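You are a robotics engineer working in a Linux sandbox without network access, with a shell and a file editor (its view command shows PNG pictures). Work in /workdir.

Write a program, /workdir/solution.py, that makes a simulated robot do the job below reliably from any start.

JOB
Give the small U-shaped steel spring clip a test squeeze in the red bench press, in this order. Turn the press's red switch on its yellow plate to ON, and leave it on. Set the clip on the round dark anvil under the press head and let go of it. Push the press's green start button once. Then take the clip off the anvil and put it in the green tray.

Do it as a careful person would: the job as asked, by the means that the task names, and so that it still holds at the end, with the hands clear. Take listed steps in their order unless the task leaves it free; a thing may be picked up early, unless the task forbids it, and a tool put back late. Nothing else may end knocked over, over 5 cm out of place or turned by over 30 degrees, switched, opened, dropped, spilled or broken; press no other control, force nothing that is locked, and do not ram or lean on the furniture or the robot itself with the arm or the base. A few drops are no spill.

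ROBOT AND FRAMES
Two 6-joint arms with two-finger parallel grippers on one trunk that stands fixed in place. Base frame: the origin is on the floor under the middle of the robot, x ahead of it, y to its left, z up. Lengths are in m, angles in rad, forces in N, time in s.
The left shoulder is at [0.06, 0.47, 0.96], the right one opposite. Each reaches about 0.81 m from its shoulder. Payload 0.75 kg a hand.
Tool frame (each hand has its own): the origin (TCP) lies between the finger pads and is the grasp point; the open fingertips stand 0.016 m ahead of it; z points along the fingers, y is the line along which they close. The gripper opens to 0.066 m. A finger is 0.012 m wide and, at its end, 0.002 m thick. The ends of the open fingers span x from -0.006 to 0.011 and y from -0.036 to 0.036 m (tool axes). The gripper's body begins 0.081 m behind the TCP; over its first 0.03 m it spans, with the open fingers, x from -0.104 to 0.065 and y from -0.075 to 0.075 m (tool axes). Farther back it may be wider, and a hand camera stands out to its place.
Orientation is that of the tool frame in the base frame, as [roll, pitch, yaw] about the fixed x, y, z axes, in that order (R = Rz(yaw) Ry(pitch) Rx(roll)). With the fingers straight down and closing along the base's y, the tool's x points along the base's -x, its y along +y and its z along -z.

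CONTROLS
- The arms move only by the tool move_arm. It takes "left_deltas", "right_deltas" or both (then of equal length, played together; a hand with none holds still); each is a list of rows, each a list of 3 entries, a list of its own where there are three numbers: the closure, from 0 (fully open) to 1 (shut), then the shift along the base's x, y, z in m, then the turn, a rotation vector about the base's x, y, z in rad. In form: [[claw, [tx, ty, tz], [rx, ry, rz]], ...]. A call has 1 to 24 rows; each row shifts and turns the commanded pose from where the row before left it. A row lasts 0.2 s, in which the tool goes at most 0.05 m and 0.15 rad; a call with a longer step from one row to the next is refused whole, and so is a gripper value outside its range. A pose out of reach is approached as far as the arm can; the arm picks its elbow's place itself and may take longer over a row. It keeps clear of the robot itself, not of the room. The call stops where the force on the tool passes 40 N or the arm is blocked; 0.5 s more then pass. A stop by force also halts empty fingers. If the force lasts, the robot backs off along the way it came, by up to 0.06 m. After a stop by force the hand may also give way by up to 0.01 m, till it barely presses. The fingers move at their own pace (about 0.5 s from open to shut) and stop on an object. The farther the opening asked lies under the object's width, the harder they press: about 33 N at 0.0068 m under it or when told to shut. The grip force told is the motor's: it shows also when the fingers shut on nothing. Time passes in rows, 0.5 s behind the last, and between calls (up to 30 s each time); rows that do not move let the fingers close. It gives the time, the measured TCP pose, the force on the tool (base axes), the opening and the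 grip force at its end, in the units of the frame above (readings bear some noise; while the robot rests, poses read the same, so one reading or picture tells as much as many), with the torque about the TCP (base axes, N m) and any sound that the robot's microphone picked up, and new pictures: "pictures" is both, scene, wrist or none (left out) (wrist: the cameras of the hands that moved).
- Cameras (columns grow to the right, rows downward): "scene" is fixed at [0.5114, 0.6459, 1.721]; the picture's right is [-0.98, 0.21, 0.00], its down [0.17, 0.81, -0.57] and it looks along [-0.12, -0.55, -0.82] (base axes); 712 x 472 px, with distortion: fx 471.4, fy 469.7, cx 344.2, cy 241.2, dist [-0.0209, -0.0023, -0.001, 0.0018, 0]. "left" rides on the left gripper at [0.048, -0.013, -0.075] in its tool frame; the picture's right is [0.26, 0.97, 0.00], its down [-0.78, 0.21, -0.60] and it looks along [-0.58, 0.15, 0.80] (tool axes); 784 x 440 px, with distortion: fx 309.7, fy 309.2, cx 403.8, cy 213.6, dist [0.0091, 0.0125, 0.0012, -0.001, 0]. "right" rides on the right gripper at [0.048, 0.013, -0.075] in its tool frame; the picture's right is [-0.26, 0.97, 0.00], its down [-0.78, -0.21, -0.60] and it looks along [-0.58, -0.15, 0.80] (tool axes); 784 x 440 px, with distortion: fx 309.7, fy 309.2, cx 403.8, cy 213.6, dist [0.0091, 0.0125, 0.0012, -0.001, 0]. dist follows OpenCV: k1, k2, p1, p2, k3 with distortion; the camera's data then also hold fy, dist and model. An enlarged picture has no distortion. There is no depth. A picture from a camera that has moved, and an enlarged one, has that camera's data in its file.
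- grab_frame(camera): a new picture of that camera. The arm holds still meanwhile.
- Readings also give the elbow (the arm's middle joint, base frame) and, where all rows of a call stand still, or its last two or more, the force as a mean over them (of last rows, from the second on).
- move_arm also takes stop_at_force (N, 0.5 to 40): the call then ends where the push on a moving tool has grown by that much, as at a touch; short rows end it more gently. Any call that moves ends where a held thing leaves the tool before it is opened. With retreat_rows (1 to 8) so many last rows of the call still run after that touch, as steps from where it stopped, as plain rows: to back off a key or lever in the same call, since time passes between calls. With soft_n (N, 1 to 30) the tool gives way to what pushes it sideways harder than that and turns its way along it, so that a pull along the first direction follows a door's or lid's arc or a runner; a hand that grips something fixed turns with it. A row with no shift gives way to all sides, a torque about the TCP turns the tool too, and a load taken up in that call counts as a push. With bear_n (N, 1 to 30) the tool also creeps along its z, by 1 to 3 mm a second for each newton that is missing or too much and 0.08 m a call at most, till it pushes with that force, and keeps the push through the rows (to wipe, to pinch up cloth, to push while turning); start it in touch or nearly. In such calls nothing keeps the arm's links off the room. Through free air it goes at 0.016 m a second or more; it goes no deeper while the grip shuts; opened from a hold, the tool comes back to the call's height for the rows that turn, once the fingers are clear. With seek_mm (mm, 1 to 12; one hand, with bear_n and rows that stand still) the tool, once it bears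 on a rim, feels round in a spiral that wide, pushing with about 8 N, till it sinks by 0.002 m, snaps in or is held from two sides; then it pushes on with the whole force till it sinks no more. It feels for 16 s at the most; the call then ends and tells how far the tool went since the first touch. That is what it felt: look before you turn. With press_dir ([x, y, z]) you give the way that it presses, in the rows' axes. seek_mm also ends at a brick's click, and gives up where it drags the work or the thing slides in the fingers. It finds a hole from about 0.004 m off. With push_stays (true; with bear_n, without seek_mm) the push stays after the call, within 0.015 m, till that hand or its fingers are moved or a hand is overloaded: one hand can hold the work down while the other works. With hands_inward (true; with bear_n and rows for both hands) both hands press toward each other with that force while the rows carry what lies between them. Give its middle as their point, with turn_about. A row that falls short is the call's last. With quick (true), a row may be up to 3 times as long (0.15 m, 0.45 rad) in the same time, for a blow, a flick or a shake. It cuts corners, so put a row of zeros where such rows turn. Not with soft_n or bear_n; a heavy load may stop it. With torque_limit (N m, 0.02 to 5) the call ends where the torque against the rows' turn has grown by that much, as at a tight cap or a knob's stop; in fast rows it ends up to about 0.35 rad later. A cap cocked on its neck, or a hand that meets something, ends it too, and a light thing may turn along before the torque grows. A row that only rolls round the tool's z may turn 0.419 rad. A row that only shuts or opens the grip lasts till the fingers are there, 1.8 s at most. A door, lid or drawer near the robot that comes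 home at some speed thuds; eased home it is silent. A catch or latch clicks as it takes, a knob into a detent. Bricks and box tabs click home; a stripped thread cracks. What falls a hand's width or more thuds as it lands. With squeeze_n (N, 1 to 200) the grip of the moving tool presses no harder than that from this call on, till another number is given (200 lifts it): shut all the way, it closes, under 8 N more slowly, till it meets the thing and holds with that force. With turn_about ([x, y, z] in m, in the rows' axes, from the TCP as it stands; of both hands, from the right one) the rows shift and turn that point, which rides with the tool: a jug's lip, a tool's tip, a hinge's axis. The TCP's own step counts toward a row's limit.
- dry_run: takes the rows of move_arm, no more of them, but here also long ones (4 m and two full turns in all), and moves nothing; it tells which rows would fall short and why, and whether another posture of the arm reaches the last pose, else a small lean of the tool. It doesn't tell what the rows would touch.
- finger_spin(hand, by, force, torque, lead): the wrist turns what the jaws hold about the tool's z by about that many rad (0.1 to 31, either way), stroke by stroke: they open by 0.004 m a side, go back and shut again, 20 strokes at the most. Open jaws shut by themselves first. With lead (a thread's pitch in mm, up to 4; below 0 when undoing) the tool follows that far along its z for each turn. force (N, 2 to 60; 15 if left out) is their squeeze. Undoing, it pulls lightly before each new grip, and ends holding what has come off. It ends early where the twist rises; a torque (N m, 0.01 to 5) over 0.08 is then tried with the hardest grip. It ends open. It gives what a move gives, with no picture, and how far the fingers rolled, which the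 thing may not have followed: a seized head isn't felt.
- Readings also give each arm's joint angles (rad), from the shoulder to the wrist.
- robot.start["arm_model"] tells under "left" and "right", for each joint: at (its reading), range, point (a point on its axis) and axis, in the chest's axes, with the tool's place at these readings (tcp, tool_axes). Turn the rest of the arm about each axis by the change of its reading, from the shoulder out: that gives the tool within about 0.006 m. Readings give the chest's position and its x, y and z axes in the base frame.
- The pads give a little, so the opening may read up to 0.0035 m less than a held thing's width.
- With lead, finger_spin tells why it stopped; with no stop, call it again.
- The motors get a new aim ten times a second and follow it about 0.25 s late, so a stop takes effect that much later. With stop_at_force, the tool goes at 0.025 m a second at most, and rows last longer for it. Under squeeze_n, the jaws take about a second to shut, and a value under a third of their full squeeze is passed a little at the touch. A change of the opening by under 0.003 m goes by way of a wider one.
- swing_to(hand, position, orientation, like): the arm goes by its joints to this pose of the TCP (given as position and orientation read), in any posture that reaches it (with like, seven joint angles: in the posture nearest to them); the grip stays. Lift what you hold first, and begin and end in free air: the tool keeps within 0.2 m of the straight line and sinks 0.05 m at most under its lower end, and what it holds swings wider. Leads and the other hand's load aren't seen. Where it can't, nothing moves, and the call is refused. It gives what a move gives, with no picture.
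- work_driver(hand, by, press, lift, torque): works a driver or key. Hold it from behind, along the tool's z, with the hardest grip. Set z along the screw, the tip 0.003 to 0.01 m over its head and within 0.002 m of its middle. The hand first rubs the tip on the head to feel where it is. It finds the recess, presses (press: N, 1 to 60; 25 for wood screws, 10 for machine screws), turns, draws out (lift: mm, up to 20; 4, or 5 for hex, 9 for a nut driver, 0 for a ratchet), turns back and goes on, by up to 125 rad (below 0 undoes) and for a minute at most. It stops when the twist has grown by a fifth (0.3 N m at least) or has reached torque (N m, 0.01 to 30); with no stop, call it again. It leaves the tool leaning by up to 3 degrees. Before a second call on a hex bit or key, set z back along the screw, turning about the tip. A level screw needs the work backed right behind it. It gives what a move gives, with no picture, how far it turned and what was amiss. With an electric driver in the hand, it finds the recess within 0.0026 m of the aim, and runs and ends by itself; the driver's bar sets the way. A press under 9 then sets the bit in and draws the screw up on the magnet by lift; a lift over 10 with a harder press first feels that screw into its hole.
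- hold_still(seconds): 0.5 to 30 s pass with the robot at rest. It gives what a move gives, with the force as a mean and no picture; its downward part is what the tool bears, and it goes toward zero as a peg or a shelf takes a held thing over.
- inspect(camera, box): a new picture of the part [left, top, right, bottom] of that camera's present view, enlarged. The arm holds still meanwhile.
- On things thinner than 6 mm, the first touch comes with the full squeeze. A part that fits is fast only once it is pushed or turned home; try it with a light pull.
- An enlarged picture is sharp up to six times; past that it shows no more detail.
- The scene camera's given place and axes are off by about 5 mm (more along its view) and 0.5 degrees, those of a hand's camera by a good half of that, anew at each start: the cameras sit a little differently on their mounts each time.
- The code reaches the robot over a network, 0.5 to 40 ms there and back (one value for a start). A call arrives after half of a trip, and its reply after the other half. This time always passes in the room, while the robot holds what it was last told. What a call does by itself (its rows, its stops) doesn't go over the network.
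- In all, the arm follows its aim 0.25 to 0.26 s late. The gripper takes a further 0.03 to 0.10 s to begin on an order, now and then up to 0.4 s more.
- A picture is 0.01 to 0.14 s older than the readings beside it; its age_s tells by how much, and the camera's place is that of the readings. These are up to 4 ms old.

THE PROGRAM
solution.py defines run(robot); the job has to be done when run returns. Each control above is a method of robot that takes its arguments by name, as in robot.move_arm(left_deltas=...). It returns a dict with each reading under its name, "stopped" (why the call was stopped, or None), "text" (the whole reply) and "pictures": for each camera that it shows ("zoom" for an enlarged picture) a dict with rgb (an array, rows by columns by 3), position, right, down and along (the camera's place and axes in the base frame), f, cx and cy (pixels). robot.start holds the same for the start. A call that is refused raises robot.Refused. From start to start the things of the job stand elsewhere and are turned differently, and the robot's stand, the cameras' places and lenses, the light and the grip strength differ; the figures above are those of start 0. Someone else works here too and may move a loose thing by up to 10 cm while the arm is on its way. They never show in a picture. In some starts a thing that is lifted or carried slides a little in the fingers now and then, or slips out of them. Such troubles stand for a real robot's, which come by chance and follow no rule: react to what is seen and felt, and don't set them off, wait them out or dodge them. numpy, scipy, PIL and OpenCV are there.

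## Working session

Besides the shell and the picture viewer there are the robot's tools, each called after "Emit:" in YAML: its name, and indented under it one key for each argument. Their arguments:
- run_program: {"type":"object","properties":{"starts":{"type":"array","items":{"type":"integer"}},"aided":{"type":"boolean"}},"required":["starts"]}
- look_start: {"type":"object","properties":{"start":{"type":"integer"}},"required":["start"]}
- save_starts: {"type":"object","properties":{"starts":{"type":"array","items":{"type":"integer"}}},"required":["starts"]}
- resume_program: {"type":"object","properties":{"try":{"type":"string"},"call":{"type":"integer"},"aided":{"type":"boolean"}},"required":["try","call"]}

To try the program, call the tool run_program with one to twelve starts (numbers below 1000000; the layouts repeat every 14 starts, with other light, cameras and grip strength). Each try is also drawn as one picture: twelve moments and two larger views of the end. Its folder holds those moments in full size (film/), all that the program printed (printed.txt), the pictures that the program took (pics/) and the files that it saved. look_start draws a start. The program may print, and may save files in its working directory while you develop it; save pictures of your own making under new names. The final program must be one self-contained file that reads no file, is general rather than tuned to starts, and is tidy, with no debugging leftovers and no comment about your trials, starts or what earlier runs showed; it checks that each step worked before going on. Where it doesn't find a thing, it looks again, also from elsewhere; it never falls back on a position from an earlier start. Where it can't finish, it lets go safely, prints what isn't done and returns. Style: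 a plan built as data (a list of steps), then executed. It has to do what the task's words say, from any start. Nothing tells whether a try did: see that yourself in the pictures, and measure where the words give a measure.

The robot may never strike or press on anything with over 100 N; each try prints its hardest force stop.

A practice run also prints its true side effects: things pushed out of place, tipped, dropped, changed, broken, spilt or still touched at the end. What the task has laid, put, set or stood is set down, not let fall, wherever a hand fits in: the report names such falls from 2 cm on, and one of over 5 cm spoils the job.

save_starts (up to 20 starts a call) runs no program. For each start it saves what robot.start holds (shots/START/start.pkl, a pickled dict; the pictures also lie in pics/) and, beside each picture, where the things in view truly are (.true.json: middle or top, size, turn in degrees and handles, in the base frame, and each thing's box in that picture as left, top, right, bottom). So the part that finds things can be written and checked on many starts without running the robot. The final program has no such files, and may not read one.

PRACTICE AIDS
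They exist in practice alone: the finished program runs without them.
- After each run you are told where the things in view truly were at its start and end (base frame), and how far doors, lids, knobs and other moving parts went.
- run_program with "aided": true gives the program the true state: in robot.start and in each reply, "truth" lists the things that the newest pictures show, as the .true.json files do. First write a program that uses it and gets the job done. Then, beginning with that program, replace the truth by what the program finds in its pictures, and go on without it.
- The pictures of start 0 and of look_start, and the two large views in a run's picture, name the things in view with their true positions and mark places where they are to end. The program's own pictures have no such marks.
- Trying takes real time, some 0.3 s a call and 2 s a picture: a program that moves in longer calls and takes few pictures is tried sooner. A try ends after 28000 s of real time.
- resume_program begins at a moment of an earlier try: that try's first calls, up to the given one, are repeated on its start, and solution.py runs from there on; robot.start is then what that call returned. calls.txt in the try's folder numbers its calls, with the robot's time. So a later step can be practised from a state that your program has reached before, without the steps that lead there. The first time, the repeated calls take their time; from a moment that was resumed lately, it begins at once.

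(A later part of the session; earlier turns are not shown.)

View /tmp/v.png

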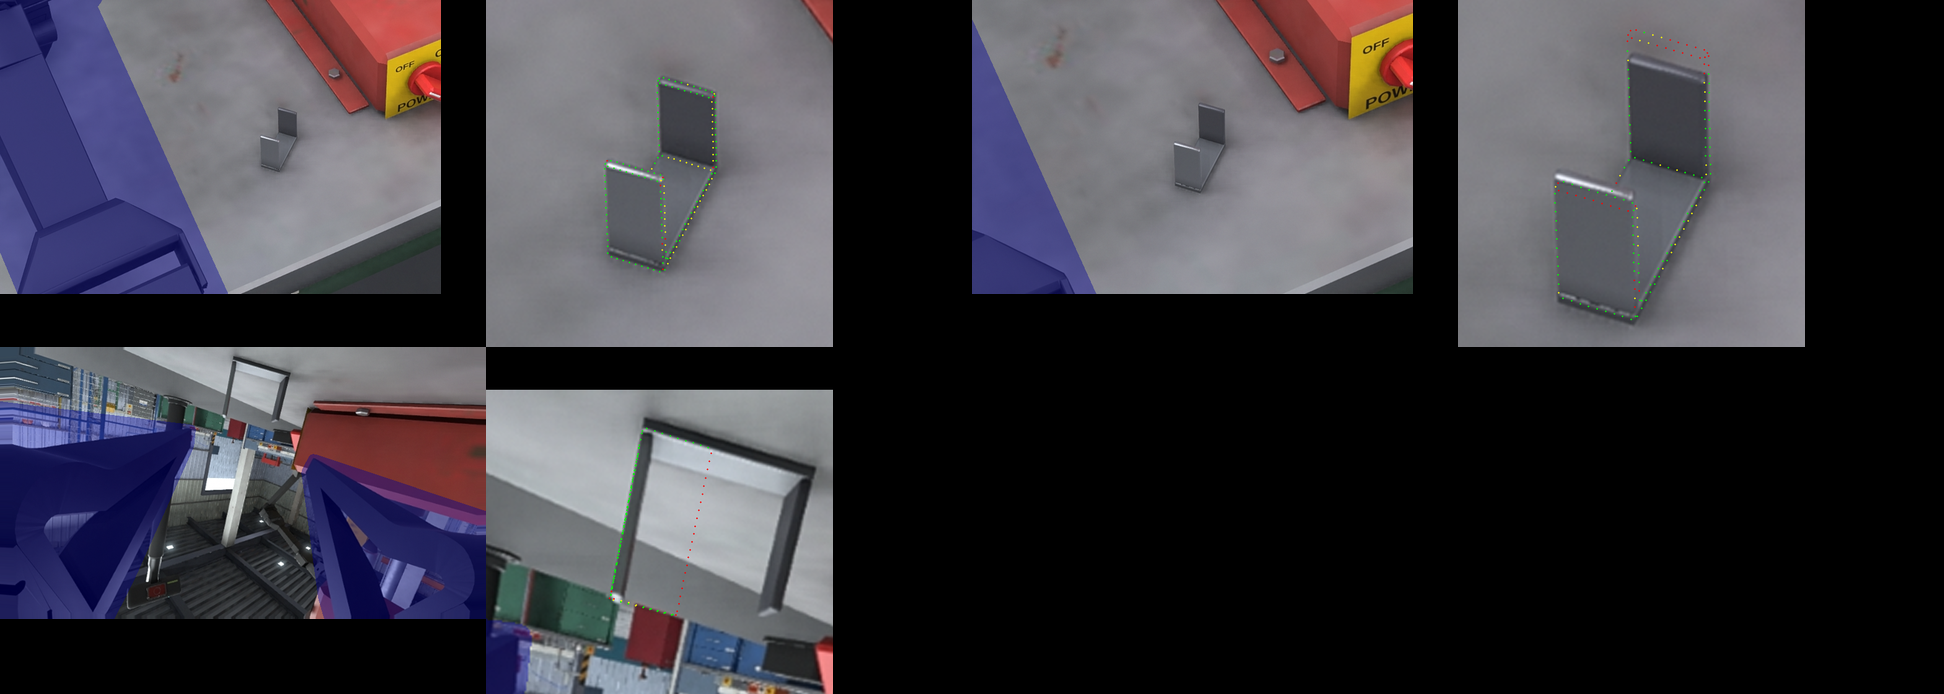

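```bash
cd /workdir && ls . dev parts runs && wc -l parts/*.py && cat parts/1_shapes.py parts/2_arm.py
```

```text
.:
__pycache__
dev
parts
pics
runs
shots
solution.py
start0

dev:
__pycache__
ba.py
build.sh
cal.pkl
core.py
dr.py
fit1.py
fit2.py
fit3.py
fit4.py
foot.py
k.py
mont.py
replay.py
shape.py
spy.py
t1.py
t2.py
t3.py
t4.py
t5.py
t6.py
t7.py
t8.py
v.py
x.py

parts:
1_shapes.py
2_arm.py
3_view.py
4_cell.py
5_plan.py
6_job.py

runs:
002_start15
003_start16
003_start18
003_start8
004_start0
005_start16
005_start2
005_start9
006_start3
007_start0
008_start0
009_start0
009_start1
  227 parts/1_shapes.py
  155 parts/2_arm.py
  297 parts/3_view.py
  265 parts/4_cell.py
  152 parts/5_plan.py
  253 parts/6_job.py
 1349 total
"""Test-squeeze a U-shaped spring clip in a bench press, then put it in the tray.

The press, the tray and the clip are found by fitting their shapes to camera pictures.
The same fits tell how far each arm's true joint angles lie from their readings.
Grips and paths are chosen against a model of the cell, and each step is checked.
"""
import copy
import itertools
from collections import namedtuple

import cv2
import numpy as np
from numpy.linalg import inv, norm
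from scipy.spatial import ConvexHull
from scipy.spatial.transform import Rotation


class Trouble(Exception):
    """An attempt did not work; it may be made again."""


class GiveUp(Exception):
    """A step cannot be finished."""


# ---------------------------------------------------------------- poses and solids

X, Y, Z = range(3)
deg = np.radians


def pose(rotation=np.eye(3), position=(0, 0, 0)):
    """Homogeneous transform; both arguments may be stacks."""
    rotation, position = np.asarray(rotation), np.asarray(position)
    out = np.zeros(np.broadcast_shapes(rotation.shape[:-2], position.shape[:-1]) + (4, 4))
    out[..., :3, :3], out[..., :3, 3], out[..., 3, 3] = rotation, position, 1
    return out


def shift(x=0.0, y=0.0, z=0.0):
    return pose(position=np.stack(np.broadcast_arrays(x, y, z), -1))


def turn(axis, angle):
    i, j = (axis + 1) % 3, (axis + 2) % 3
    out = np.tile(np.eye(4), np.shape(angle) + (1, 1))
    out[..., i, i] = out[..., j, j] = np.cos(angle)
    out[..., j, i], out[..., i, j] = np.sin(angle), -np.sin(angle)
    return out


def twist(v):
    """Transform from a shift and a rotation vector."""
    v = np.array(v, float)
    return pose(Rotation.from_rotvec(v[..., 3:]).as_matrix(), v[..., :3])


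def difference(a, b):
    """Shift and rotation vector, in base axes, that lead from pose a to pose b."""
    rotation = b[..., :3, :3] @ np.swapaxes(a[..., :3, :3], -1, -2)
    return b[..., :3, 3] - a[..., :3, 3], Rotation.from_matrix(rotation).as_rotvec()


def pointing(heading, dip, roll=0.0):
    """Tool orientation with the fingers on a heading, dipped below the level."""
    return turn(Z, heading) @ turn(Y, np.pi / 2 + np.asarray(dip)) @ turn(Z, roll)


def apply(transform, points):
    return np.asarray(points) @ np.swapaxes(transform[..., :3, :3], -1, -2) + transform[..., None, :3, 3]


def unit(v):
    return v / (norm(v, axis=-1, keepdims=True) + 1e-12)


def grid(*axes):
    """All combinations of the values given, as one flat array for each axis."""
    return [a.ravel() for a in np.meshgrid(*axes, indexing="ij")]


def box(low, high, bevel=0.0):
    middle, half = np.add(low, high) / 2, np.abs(np.subtract(high, low)) / 2
    signs = np.array(list(itertools.product((-1, 1), repeat=3)))
    if not bevel:
        return middle + signs * half
    return np.vstack([middle + signs * (half - bevel * (1 - e)) for e in np.eye(3)])


def lathe(origin, axis, *rings, sides=24):
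    """Points of a round body, from (height, radius) rings about an axis."""
    a = np.arange(sides) * 2 * np.pi / sides
    return origin + np.vstack([np.roll(np.c_[np.full(sides, h), r * np.cos(a), r * np.sin(a)], axis, 1)
                               for h, r in rings])


def prism(corners, y0, y1):
    return np.array([(x, y, z) for x, z in corners for y in (y0, y1)])


def beads(edges, gap):
    """Points along line segments, and the number of the segment that each lies on."""
    counts = np.ceil(norm(edges[:, 1] - edges[:, 0], axis=1) / gap).astype(int)
    index = np.repeat(np.arange(len(edges)), counts)
    t = np.concatenate([(np.arange(n) + 0.5) / max(n, 1) for n in counts])[:, None]
    return edges[index, 0] * (1 - t) + edges[index, 1] * t, index


GREY, RED, YELLOW, GREEN, UNSURE = range(5)
CHROMA = np.array([(0, 0), (1, 0.05), (0.3, 1.2), (-0.9, 0.6), (0, 0)])     # red - green, green - blue


class Solid:
    """A convex body of one colour."""

    def __init__(self, points, colour=GREY):
        self.points, self.colour = np.asarray(points, float), colour
        hull = ConvexHull(self.points)
        eq = hull.equations
        self.planes = eq[np.unique(eq.round(6) + 0.0, axis=0, return_index=True)[1]]
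        creases = np.array([(i, j, *(set(hull.simplices[i]) & set(hull.simplices[j])))
                            for i, others in enumerate(hull.neighbors) for j in others
                            if i < j and eq[i, :3] @ eq[j, :3] < 0.9999])
        self.faces, self.edges = eq[creases[:, :2]], self.points[creases[:, 2:]]
        self.low, self.high = self.points.min(0), self.points.max(0)

    def distance(self, points):
        """Signed distance to the bounding box."""
        d = np.abs(points - np.float32((self.low + self.high) / 2)) - np.float32((self.high - self.low) / 2)
        x, y, z = d[..., 0], d[..., 1], d[..., 2]
        outside = np.sqrt(np.maximum(x, 0) ** 2 + np.maximum(y, 0) ** 2 + np.maximum(z, 0) ** 2)
        return outside + np.minimum(np.maximum(np.maximum(x, y), z), 0)


def first_hit(solids, eye, rays):
    """For each ray: how many ray lengths away it first meets a solid, and which (-1: none)."""
    depth, index = np.full(len(rays), np.inf), np.full(len(rays), -1)
    for i, solid in enumerate(solids):
        slope = rays @ solid.planes[:, :3].T + 1e-15
        t = -(solid.planes[:, :3] @ eye + solid.planes[:, 3]) / slope
        enter, leave = np.where(slope < 0, t, 0).max(1), np.where(slope > 0, t, np.inf).min(1)
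        hit = (enter < leave) & (enter < depth)
        depth[hit], index[hit] = enter[hit], i
    return depth, index


# ---------------------------------------------------------------- shapes of the things

# The press's frame lies on the middle of the anvil's top, with x from its front to its column.
BENCH, DECK, ANVIL_RADIUS = -0.1, -0.02, 0.04
SWITCH = np.array([-0.132, 0.065, -0.06])       # middle of the bar's front
SWITCH_ON = deg(45)                             # the bar's angle from upright, clockwise
BUTTON = np.array([-0.112, -0.005, -0.067])     # middle of its face
COUNTER = np.array([-0.104, -0.07, -0.058])
PRESS_BODY = Solid(box((-0.1005, -0.11, BENCH), (0.26, 0.11, -0.0195), 0.0085), RED)
PRESS_FRAME = [
    PRESS_BODY,
    Solid(box((-0.079, -0.132, BENCH), (0.261, 0.132, -0.097)), RED),                       # foot
    Solid(box((0.13, -0.04, DECK), (0.251, 0.04, 0.231), 0.01), RED),                       # column
    Solid(box((-0.04, -0.04, 0.14), (0.14, 0.04, 0.231), 0.01), RED),                       # head
    Solid(lathe(0, Z, (0.231, 0.055), (0.37, 0.055))),                                      # cylinder
    Solid(lathe(0, Z, (DECK, 0.0397), (-0.001, 0.0397), (0, 0.0387), sides=40)),            # anvil
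    Solid(box((-0.1014, 0.0253, -0.099), (-0.0995, 0.1047, -0.021)), YELLOW),               # plate
    Solid(lathe(BUTTON, X, (0.008, 0.0125), (0.012, 0.0125), sides=16)),                    # bezel
    Solid(box(COUNTER - (0, 0.031, 0.0145), COUNTER + (0.004, 0.031, 0.0145)))]
RAM = Solid(lathe(0, Z, (0.0558, 0.005), (0.0688, 0.011), (0.14, 0.011), sides=16))
KNOB = Solid(lathe(SWITCH, X, (0.0235, 0.018), (0.0306, 0.018)), RED)
BAR = Solid(lathe(SWITCH, X, (0, 0.0185), (0.0235, 0.0185)), UNSURE)                        # all it sweeps
CAP = Solid(lathe(BUTTON, X, (0, 0.0096), (0.001, 0.0106), (0.008, 0.0106), sides=16), GREEN)
PRESS = PRESS_FRAME + [RAM, KNOB, BAR, CAP]

# The tray's frame lies under the middle of its floor.
TRAY_HALF, TRAY_WALL, TRAY_FLOOR = np.array([0.155, 0.105, 0.07]), 0.011, 0.004
TRAY = [Solid(box((-0.151, -0.101, 0), (0.151, 0.101, 0.065)), GREEN),
        Solid(box((-0.155, -0.105, 0.062), TRAY_HALF), GREEN),                              # rim
        Solid(box((-0.155, -0.105, 0), (0.155, 0.105, 0.006)), GREEN)]                      # foot
TRAY_WALLS = [Solid(box(TRAY_HALF * (s, s, 0), (s * TRAY_HALF[0] - s * dx, s * TRAY_HALF[1] - s * dy, TRAY_HALF[2])))
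              for s in (1, -1) for dx, dy in ((TRAY_WALL, 2 * TRAY_HALF[1]), (2 * TRAY_HALF[0], TRAY_WALL))]

# The clip's frame lies in its middle, with y from the short leg to the long one and z toward its open end.
CLIP_HALF, SHEET, SHORT_LEG_TOP = np.array([0.009, 0.0218, 0.021]), 0.0025, 0.015
CLIP_BOX = Solid(box(-CLIP_HALF, CLIP_HALF), UNSURE)
CLIP_SHEETS = np.array([(-CLIP_HALF, CLIP_HALF * (1, 1, -1) + (0, 0, SHEET)),
                        (-CLIP_HALF, (CLIP_HALF[X], SHEET - CLIP_HALF[Y], SHORT_LEG_TOP)),
                        (CLIP_HALF * (-1, 1, -1) - (0, SHEET, 0), CLIP_HALF)])


def clip_edges():
    a, b, c = CLIP_HALF
    side = [(b - SHEET, SHEET - c), (b - SHEET, c), (b, c), (b, -c)]
    profile = side + [(-y, min(z, SHORT_LEG_TOP)) for y, z in side[::-1]]
    rims = [((x, *p), (x, *q)) for x in (a, -a) for p, q in zip(profile, np.roll(profile, 1, 0))]
    return np.array(rims + [((a, *p), (-a, *p)) for p in profile])


CLIP_EDGES = clip_edges()

# The ways the clip can lie: on its base, on either edge, on either leg, on the ends of its legs.
UPRIGHT, ON_EDGE = 0, 1
RESTS = np.array([shift(z=-apply(lie, CLIP_EDGES[:, 0])[:, Z].min()) @ lie for lie in (
    np.eye(4), turn(Y, deg(90)), turn(Y, deg(-90)), turn(X, deg(90)), turn(X, deg(-90)), turn(X, deg(172)))])

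# The hand, in its tool frame. A finger is given as it lies when the grip is shut.
OPEN = 0.066
FINGERTIP = np.array([0.003, 0, 0.0167])
FINGER_END = np.vstack([prism([(-0.002, 0.0167), (0.008, 0.0167)], 0, 0.0018),
                        prism([(-0.0165, -0.025)], 0.004, 0.016), prism([(0.0165, -0.025)], 0.004, 0.02)])
FINGER = np.vstack([FINGER_END[:4], box((-0.027, 0.005, -0.04), (0.03, 0.025, -0.053)),
                    box((-0.018, 0.01, -0.08), (0.018, 0.03, -0.081))])
HAND_PARTS = [box((-0.022, -0.076, -0.081), (0.022, 0.076, -0.108)),
              prism([(0.04, -0.08), (0.055, -0.07), (0.065, -0.083), (0.049, -0.093)], -0.024, 0.024),
              prism([(-0.106, -0.099), (-0.116, -0.122), (-0.073, -0.14), (-0.059, -0.118)], -0.025, 0.025),
              box((-0.07, -0.015, -0.113), (0.035, 0.015, -0.14))]


def skin(parts):
    """Points on the corners and along the edges of convex parts."""
    return np.vstack([np.vstack([p, beads(Solid(p).edges, 0.016)[0]]) for p in parts])


HAND_SKIN, FINGER_SKIN, CLIP_SKIN = skin(HAND_PARTS), skin([FINGER]), beads(CLIP_EDGES, 0.02)[0]


def both_fingers(finger, opening):
    return [(finger + (0, opening / 2, 0)) * (1, side, 1) for side in (1, -1)]


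# ---------------------------------------------------------------- the arms

JOINTS = [0, 1, 3, 4, 5, 6]                     # the third of the seven is fixed
PLAY = deg([0.2, 1.1, 0.55, 0.4, 0.4, 0.4])     # how far friction lets a joint trail its command
ROW_SHIFT, ROW_TURN, MAX_ROWS = 0.048, 0.14, 24
FAST, STEADY, SLOW = 0.04, 0.02, 0.008          # metres a row


class Arm:
    """Kinematics of one arm, and moves that make up for its joints' friction.

    Joint angles are the true ones: the readings plus the errors in the belief."""

    def __init__(self, robot, side, belief):
        self.robot, self.side, self.belief = robot, side, belief
        model = robot.start["arm_model"][side]
        points = np.add(model["point"], robot.start["chest position"])
        self.shoulder, self.sense = points[1], np.sign(model["axis"][0][2])
        upper = points[3] - points[1]
        self.upper, self.fore = norm(upper), norm(points[5] - points[3])
        self.hand = norm(np.subtract(model["tcp"], model["point"][5]))
        yaw = self.sense * model["at"][0]
        self.lean = np.arctan2(upper @ (np.cos(yaw), np.sin(yaw), 0), upper[2]) - model["at"][1]
        self.low, self.high = np.array(model["range"])[JOINTS].T
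        self.note(robot.start)
        self.command = self.reading                 # the joint angles last asked for
        self.droop = np.zeros(6)                    # where a joint would rest, seen from its command
        self.closure = 0.0
        self.held = None                            # pose of the clip in the tool frame
        self.lens = inv(View(robot.start["pictures"][side]).told) @ self.forward(self.reading)
        self.lens_error, self.finger_pictures = np.eye(4), []
        self.last_look = None                       # joint angles at the last picture

    def note(self, reply):
        side = self.side
        rotation = Rotation.from_euler("xyz", reply[side + "_orientation"]).as_matrix()
        self.reading = self.solve(pose(rotation, reply[side + "_position"]))
        told = np.array(reply[side + "_joint angles"])[JOINTS]
        if not np.abs(self.reading - told).max() < 0.02:
            self.reading = told
        self.opening = reply[side + "_gripper_width"]

    @property
    def joints(self):
        return self.reading + self.belief[self.side]

    @property
    def tool(self):
        return self.forward(self.joints)

    def links(self, q):
        """Elbow and wrist points."""
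        yaw = self.sense * q[..., 0]

        def link(pitch):
            return np.stack([np.sin(pitch) * np.cos(yaw), np.sin(pitch) * np.sin(yaw), np.cos(pitch)], -1)
        elbow = self.shoulder + self.upper * link(q[..., 1] + self.lean)
        return elbow, elbow + self.fore * link(q[..., 1] + q[..., 2])

    def forward(self, q):
        s = self.sense
        return (pose(position=self.links(q)[1]) @ turn(Z, s * q[..., 0]) @ turn(Y, q[..., 1] + q[..., 2])
                @ turn(Z, s * q[..., 3]) @ turn(Y, q[..., 4]) @ turn(Z, s * q[..., 5]) @ shift(z=self.hand))

    def solve(self, tool):
        """Joint angles with the elbow up and the wrist bent forward; NaN where out of reach."""
        wrist = tool[..., :3, 3] - self.hand * tool[..., :3, 2] - self.shoulder
        yaw, span = np.arctan2(wrist[..., 1], wrist[..., 0]), norm(wrist, axis=-1)
        with np.errstate(invalid="ignore"):
            bend = np.arccos((span ** 2 - self.upper ** 2 - self.fore ** 2) / (2 * self.upper * self.fore))
        pitch = np.arccos(wrist[..., 2] / span) - np.arctan2(self.fore * np.sin(bend),
                                                             self.upper + self.fore * np.cos(bend))
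        rest = turn(Y, -pitch - bend) @ turn(Z, -yaw) @ tool
        return np.stack([self.sense * yaw, pitch - self.lean, bend + self.lean,
                         self.sense * np.arctan2(rest[..., 1, 2], rest[..., 0, 2]),
                         np.arccos(np.clip(rest[..., 2, 2], -1, 1)),
                         self.sense * np.arctan2(rest[..., 2, 1], -rest[..., 2, 0])], -1)

    def strain(self, q):
        """Cost of a posture: it grows near joint limits, a straight elbow and a straight wrist."""
        room = np.stack([np.minimum(q - self.low, self.high - q).min(-1) - 0.13,
                         q[..., 2] - self.lean - 0.28, q[..., 4] - 0.22, 1.75 - np.abs(q[..., 0])], -1)
        cost = (np.maximum(1 - room / (0.3, 0.5, 0.35, 0.1), 0) ** 2).sum(-1)
        return np.where((room > 0).all(-1), cost, np.inf)

    def line(self, goal, start=None):
        """Postures that take the tool straight to a pose."""
        start = self.tool if start is None else start
        move, spin = difference(start, goal)
        t = np.linspace(0, 1, int(max(norm(move) / 0.01, norm(spin) / 0.05)) + 2)[1:, None]
        rotations = Rotation.from_rotvec(t * spin).as_matrix() @ start[:3, :3]
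        return self.solve(pose(rotations, start[:3, 3] + t * move))

    def paced(self, path, pace):
        """A path of postures cut into rows, easing in and out."""
        path = np.vstack([np.linspace(a, b, 12, endpoint=False) for a, b in zip(path, path[1:])] + [path[-1]])
        tools = self.forward(path)
        move, spin = difference(tools[:-1], tools[1:])
        effort = np.maximum(norm(move, axis=1), np.abs(np.diff(path, axis=0)).max(1) * 0.25) / pace
        rows = np.r_[0, np.cumsum(np.maximum(effort, norm(spin, axis=1) * 0.3 / pace) + 1e-9)]
        t = np.linspace(0, 1, int(rows[-1] * 1.2) + 2)[1:]
        t = t - 0.1 * np.sin(2 * np.pi * t) / np.pi
        return np.stack([np.interp(t * rows[-1], rows, column) for column in path.T], -1)

    def follow(self, path, pace, touching=False):
        """Go through postures. Each joint is led by its play; its droop is learnt in free air."""
        path = np.atleast_2d(path)
        if not np.isfinite(path).all():
            raise Trouble("a pose is out of reach")
        aims = self.paced(np.vstack([self.joints, path]), pace) - self.belief[self.side]
        lead = np.clip((self.command + self.droop - self.reading) / PLAY, -1, 1)
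        commands = []
        for aim, step in zip(aims, np.diff(aims, axis=0, prepend=[self.reading])):
            lead = np.clip(lead + step / (0.12 * PLAY), -1, 1)
            commands.append(aim - self.droop + lead * PLAY)
        self.send(commands)
        if not touching:
            lag = self.reading - self.command
            self.droop = np.where(np.abs(lead) > 0.99, lag + lead * PLAY, np.clip(self.droop, lag - PLAY, lag + PLAY))
            self.droop = np.clip(self.droop, -0.12, 0.12)
        if norm(difference(self.tool, self.forward(path[-1]))[0]) > 0.05:
            raise Trouble("the arm did not get there")

    def send(self, commands):
        rows, last = [], self.command
        for command in commands:
            move, spin = difference(self.forward(last), self.forward(command))
            count = int(max(norm(move) / ROW_SHIFT, norm(spin) / ROW_TURN)) + 1
            rows += [[self.closure, (move / count).tolist(), (spin / count).tolist()]] * count
            last = command
        self.command = last
        for chunk in np.array_split(np.arange(len(rows)), -(-len(rows) // MAX_ROWS)):
            reply = self.robot.move_arm(**{self.side + "_deltas": [rows[i] for i in chunk]})
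            self.note(reply)
            if reply["stopped"]:
                self.command, self.droop = self.reading, np.zeros(6)
                raise Trouble(f"the {self.side} arm was stopped: {reply['stopped']}")

    def settle(self, goal, tolerance=0.0015):
        """Correct what is left between the tool and a pose."""
        for _ in range(5):
            move, spin = difference(self.tool, goal)
            if norm(move) < tolerance and norm(spin) < 12 * tolerance:
                break
            self.follow(self.solve(goal), SLOW)

    def reach(self, goal, pace=SLOW, tolerance=0.0015):
        self.follow(self.line(goal), pace)
        self.settle(goal, tolerance)

    def grip(self, opening):
        self.closure = float(np.clip(1 - opening / OPEN, 0, 1))
        self.send([self.command] * 4)
```

```bash
cd /workdir && cat parts/3_view.py
```

```text
# ---------------------------------------------------------------- pictures and fits

class View:
    """An undistorted picture with its camera. Transforms given to it lead into the camera's frame."""

    def __init__(self, picture):
        self.focus = np.array([picture["f"], picture.get("fy", picture["f"])])
        self.centre = np.array([picture["cx"], picture["cy"]])
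        self.rgb = np.ascontiguousarray(picture["rgb"])
        self.size = np.array(self.rgb.shape[1::-1])
        if picture.get("dist") is not None:
            matrix = np.vstack([np.c_[np.diag(self.focus), self.centre], (0, 0, 1)])
            maps = cv2.initUndistortRectifyMap(matrix, np.asarray(picture["dist"], float), None, matrix,
                                               tuple(self.size.tolist()), cv2.CV_32FC1)
            self.rgb = cv2.remap(self.rgb, *maps, cv2.INTER_CUBIC, borderMode=cv2.BORDER_REPLICATE)
        axes = np.array([picture["right"], picture["down"], picture["along"]]).T
        self.told = pose(Rotation.from_matrix(axes).as_matrix(), picture["position"])
        self.smooth = cv2.GaussianBlur(self.rgb.astype(np.float32), (0, 0), 0.8)
        self.grey, self.chroma = self.smooth.mean(2), -np.diff(self.smooth, axis=2)
        warm, yellowish = np.moveaxis(self.chroma / (self.grey[..., None] + 15), 2, 0)
        self.colours = np.select([warm < -0.3, yellowish > 0.6, warm > 0.35], [GREEN, YELLOW, RED], GREY)
        self.hidden = np.zeros(self.grey.shape, np.uint8)
        slopes = np.stack([cv2.Sobel(self.smooth, cv2.CV_32F, i, 1 - i) / 8 for i in (1, 0)], -1)
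        steepest = norm(slopes, axis=3).argmax(2)[..., None, None]
        self.slope = np.take_along_axis(slopes, steepest, 2)[:, :, 0]
        self.grain = max(1.0, 2.2 * np.percentile(norm(self.slope, axis=2), 35))

    def pixels(self, points):
        return points[..., :2] / np.maximum(points[..., 2:], 1e-3) * self.focus + self.centre

    def rays(self, pixels):
        return np.concatenate([(pixels - self.centre) / self.focus, np.ones_like(pixels[..., :1])], -1)

    def at(self, image, pixels):
        """The nearest pixels' values."""
        index = np.clip(np.rint(pixels), 0, self.size - 1).astype(int)
        return image[index[..., 1], index[..., 0]]

    def sample(self, image, pixels):
        """Interpolated values on a two-dimensional array of pixels."""
        return cv2.remap(image, np.clip(pixels, -9, 9999).astype(np.float32), None, cv2.INTER_LINEAR,
                         borderMode=cv2.BORDER_REPLICATE)

    def shows(self, pixels):
        return ((pixels > 2) & (pixels < self.size - 3)).all(-1) & (self.at(self.hidden, pixels) == 0)

    def hide(self, points, margin):
        """Leave a convex body, and a margin of pixels round it, out of all fits."""
        points = points[points[:, 2] > 0.004]
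        if len(points) > 2:
            hull = cv2.convexHull(np.clip(self.pixels(points), -9999, 9999).astype(np.int32))
            cv2.fillConvexPoly(self.hidden, hull, 1)
            cv2.polylines(self.hidden, [hull], True, 1, 2 * margin)

    def without(self, solids, transform, margin):
        other = copy.copy(self)
        other.hidden = self.hidden.copy()
        for solid in solids:
            other.hide(apply(transform, solid.points), margin)
        return other

    def normals(self, transform, points, directions):
        """Pixels of points on lines, and the lines' normals in the picture."""
        pixels = self.pixels(apply(transform, points))
        along = self.pixels(apply(transform, points + 1e-4 * directions)) - pixels
        return pixels, unit(along[..., ::-1] * (1, -1))


def strongest(view, pixels, normals, reach, response, least):
    """Where a response peaks within reach along each normal, and whether it clearly does."""
    steps = np.arange(-reach - 1, reach + 2)
    track = pixels[:, None] + steps[:, None] * normals[:, None]
    value = response(track)
    peaks = (value[:, 1:-1] >= value[:, :-2]) & (value[:, 1:-1] > value[:, 2:]) & view.shows(track[:, 1:-1])
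    best = (value[:, 1:-1] * peaks * np.exp(-0.5 * (steps[1:-1] / reach) ** 2)).argmax(1)
    rows = np.arange(len(best))
    a, b, c = (value[rows, best + k] for k in range(3))
    offset = steps[best + 1] + np.clip(0.5 * (a - c) / np.minimum(a - 2 * b + c, -1e-6), -0.5, 0.5)
    return pixels + offset[:, None] * normals, peaks[rows, best] & (b > least)


def silhouette(view, solids, transform):
    """Visible points where one colour of a model borders on another, with outward normals and both colours."""
    eye = inv(transform)[:3, 3]
    front = [s.faces[..., :3] @ eye + s.faces[..., 3] > 0 for s in solids]
    rims = [s.edges[f[:, 0] != f[:, 1]] for s, f in zip(solids, front)]
    owner, edges = np.repeat(np.arange(len(solids)), [len(r) for r in rims]), np.vstack(rims)
    points, index = beads(edges, 5 * norm(edges.mean(1) - eye, axis=1) / view.focus[0])
    seen = apply(transform, points)
    keep = (seen[:, 2] > 0.02) & view.shows(view.pixels(seen))
    points, owner, along = points[keep], owner[index[keep]], unit(edges[:, 1] - edges[:, 0])[index[keep]]
    rays = points - eye
    outward = np.sign((np.cross(along, rays) * (points - np.array([s.points.mean(0) for s in solids])[owner])).sum(1))
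    along = along * outward[:, None]
    pixel = np.cross(along, rays) / norm(np.cross(along, unit(rays)), axis=1, keepdims=True) / view.focus[0]
    colours = np.array([s.colour for s in solids] + [GREY])
    deep, inner, outer, far = (first_hit(solids, eye, rays + k * pixel)[1] for k in (-2.5, -0.2, 0.3, 2.5))
    inside, outside = colours[deep], colours[far]
    keep = (inner == owner) & (inside == colours[owner]) & (outside == colours[outer]) & (inside != outside)
    keep &= (inside != UNSURE) & (outside != UNSURE)
    return points[keep], *view.normals(transform, points[keep], along[keep]), inside[keep], outside[keep]


def colour_borders(view, solids):
    """Matcher that pairs a model's colour borders with those in the picture."""
    def match(transform, reach):
        points, pixels, normals, inside, outside = silhouette(view, solids, transform)
        if not len(points):
            return points, normals, pixels, np.zeros(0, bool)
        contrast = unit(CHROMA[inside] - CHROMA[outside])[:, None]

        def response(track):
            change = view.sample(view.chroma, track - normals[:, None]) - view.sample(view.chroma, track + normals[:, None])
            return (change * contrast).sum(2)
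        return points, normals, *strongest(view, pixels, normals, reach, response, 10)
    return match


def finger_borders(view, opening):
    """Matcher for the dark ends of the fingers."""
    ends = [Solid(f, RED) for f in both_fingers(FINGER_END, opening)]

    def match(transform, reach):
        points, pixels, normals = silhouette(view, ends, transform)[:3]
        keep = points[:, 2] > FINGER_END[:, 2].min() + 1e-4
        points, pixels, normals = points[keep], pixels[keep], normals[keep]

        def response(track):
            inner = view.sample(view.grey, track - normals[:, None])
            return (view.sample(view.grey, track + normals[:, None]) - inner) * (inner < 110)
        return points, normals, *strongest(view, pixels, normals, reach, response, 16)
    return match


def clip_outline(view, transform, gap):
    """Visible points on the clip's edges, so far apart as seen, with their pixels and the edges' normals."""
    eye, spans = inv(transform)[:3, 3], CLIP_EDGES[:, 1] - CLIP_EDGES[:, 0]
    points, index = beads(CLIP_EDGES, gap / (norm(np.cross(unit(spans), unit(eye)), axis=1) + 1e-3))
    t = (CLIP_SHEETS[:, :, None] + np.array([1e-5, -1e-5])[:, None, None] - points) / (eye - points + 1e-12)
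    free = ~(np.maximum(t.min(1).max(-1), 0) < t.max(1).min(-1)).any(0)
    return points[free], *view.normals(transform, points[free], unit(spans)[index[free]])


def clip_borders(view):
    """Matcher for the clip's edges, which may be lighter or darker than what lies behind them."""
    def match(transform, reach):
        points, pixels, normals = clip_outline(view, transform, 0.002)
        keep = view.shows(pixels)
        points, pixels, normals = points[keep], pixels[keep], normals[keep]
        if not len(points):
            return points, normals, pixels, np.zeros(0, bool)

        def response(track):
            slope = view.sample(view.slope, track)
            return np.sqrt(np.maximum(sharpness(slope, normals[:, None]), 0))
        return points, normals, *strongest(view, pixels, normals, reach, response, np.sqrt(view.grain))
    return match


def sharpness(slope, normal):
    """How much steeper a picture is across an edge than along it."""
    across = slope[..., 0] * normal[..., 0] + slope[..., 1] * normal[..., 1]
    along = slope[..., 0] * normal[..., 1] - slope[..., 1] * normal[..., 0]
    return np.abs(across) - 1.5 * np.abs(along)


def edge_maps(view, slack):
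    """For eight directions: where an edge lies within some pixels, less what chance would give."""
    maps = []
    for angle in np.arange(8) * np.pi / 8:
        edge = np.clip(sharpness(view.slope, np.array([np.cos(angle), np.sin(angle)], np.float32))
                       / view.grain - 0.7, 0, 2) * (view.hidden == 0) / 2
        edge = cv2.blur(edge.astype(np.float32), (3, 3))
        near = cv2.dilate(edge, np.ones((int(slack) + 1,) * 2))
        near = cv2.GaussianBlur(near, (0, 0), slack / 2)
        near -= 0.7 * cv2.blur(near, (int(20 * slack),) * 2)
        maps.append(np.pad(near[1:-1, 1:-1], 1))
    return np.array(maps)


def clip_scores(view, maps, transforms, offsets):
    """How well the clip's edges lie on the picture's, for each transform shifted by each offset."""
    scores = []
    for transform in transforms:
        points, _, normals = clip_outline(view, transform, 0.008)
        direction = np.rint(np.arctan2(normals[:, 1], normals[:, 0]) * 8 / np.pi).astype(int) % 8
        x, y, z = np.float32(apply(transform, points).T)[:, None] + np.float32(offsets.T)[..., None]
        column, row = (np.clip(v / z * float(f) + float(c + 0.5), 0, n - 1).astype(np.int32)
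                       for v, f, c, n in zip((x, y), view.focus, view.centre, view.size.tolist()))
        scores.append(maps[direction, row, column].sum(1) / np.sqrt(len(points)))
    return np.array(scores)


def climb(score, steps, halvings):
    """Pattern search from zero for the highest score."""
    here = np.zeros(len(steps))
    best = score(here)
    for level in range(halvings + 1):
        for _ in range(12):
            start = best
            for move in np.vstack([np.diag(steps), -np.diag(steps)]) / 2 ** level:
                value = score(here + move)
                if value > best:
                    here, best = here + move, value
            if best == start:
                break
    return here, best


def overlay(view, solids, transform, moved, steps):
    """Move a model roughly onto its colours in the picture; gives the transform and the agreement."""
    rays = view.rays(np.stack(grid(*(np.arange(-60.0, n + 60, 8) for n in view.size)), -1))
    colours = np.array([s.colour for s in solids] + [GREY])
    agreement = -np.inf
    for _ in range(3):
        back = inv(transform)
        depth, index = first_hit(solids, back[:3, 3], rays @ transform[:3, :3])
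        if (index >= 0).sum() < 10:
            break
        points = apply(back, rays * np.where(index >= 0, depth, np.median(depth[index >= 0]))[:, None])
        keep = (colours[index] != UNSURE) & (np.min([s.distance(points) for s in solids], 0) < 0.12)
        points, expected = points[keep], colours[index[keep]]
        weight = (np.bincount(expected, minlength=UNSURE) + 40.0) ** -0.5 * np.isin(range(UNSURE), colours[:-1])
        weight[GREY] = 0

        def score(v):
            pixels = view.pixels(apply(moved(transform, v), points))
            seen = view.at(view.colours, pixels)
            return np.where(seen == expected, weight[seen], -0.7 * np.maximum(weight[seen], weight[expected])
                            )[view.shows(pixels)].sum() / (weight[expected].sum() + 1e-9)
        v, agreement = climb(score, np.array(steps), 4)
        transform = moved(transform, v)
    return transform, agreement


Fit = namedtuple("Fit", "mean cov share count hits")     # hits: the pixels where edges lie as they should


class Belief:
    """A joint Gaussian over named groups of unknowns."""

    def __init__(self, **sigmas):
        ends = np.cumsum([len(s) for s in sigmas.values()])
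        self.slots = {name: slice(end - len(s), end) for (name, s), end in zip(sigmas.items(), ends)}
        self.mean, self.cov = np.zeros(ends[-1]), np.diag(np.concatenate(list(sigmas.values())) ** 2)

    def __getitem__(self, name):
        return self.mean[..., self.slots[name]]

    def widen(self, name, sigma):
        slot = self.slots[name]
        self.cov[slot, slot] += np.diag(np.square(sigma))

    def reset(self, name, mean, sigma):
        slot = self.slots[name]
        self.mean[slot], self.cov[slot], self.cov[:, slot] = mean, 0, 0
        self.widen(name, sigma)

    def restarted(self, name, mean, sigma):
        """A copy in which one group begins anew."""
        other = copy.deepcopy(self)
        other.reset(name, mean, sigma)
        return other

    def adopt(self, fit):
        self.mean, self.cov = fit.mean, fit.cov

    def fit(self, view, place, match, reaches, guess=None, tolerance=1.3):
        """The belief as it would be after fitting edges; place(belief) gives the model's transform."""
        prior, stiffness = self.mean, inv(self.cov)
        trial = copy.copy(self)

        def placed(mean):
            trial.mean = mean
            return place(trial)
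        mean = prior.copy()
        for reach in reaches:
            transform = placed(mean)
            points, normals, targets, found = match(transform if guess is None else guess, reach)
            if found.sum() < 8:
                return Fit(prior, self.cov, 0.0, len(points), targets[:0])

            def misses(transform):
                return ((view.pixels(apply(transform, points)) - targets) * normals).sum(-1)
            slopes = (misses(placed(mean + 1e-5 * np.eye(len(mean)))) - misses(transform)).T / 1e-5
            miss = misses(transform if guess is None else guess)
            for spread in (reach / 2, reach / 3, reach / 4, reach / 4):
                weight = found / (1 + (miss / max(spread, 0.7)) ** 2) ** 2 * min(0.3, 40 / found.sum())
                information = stiffness + slopes.T @ (weight[:, None] * slopes)
                mean = mean - np.linalg.solve(information, slopes.T @ (weight * misses(placed(mean)))
                                              + stiffness @ (mean - prior))
                miss = misses(placed(mean))
            guess = None
        good = found & (np.abs(miss) < tolerance)
        return Fit(mean, inv(information), good.mean(), len(points), targets[good])
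```

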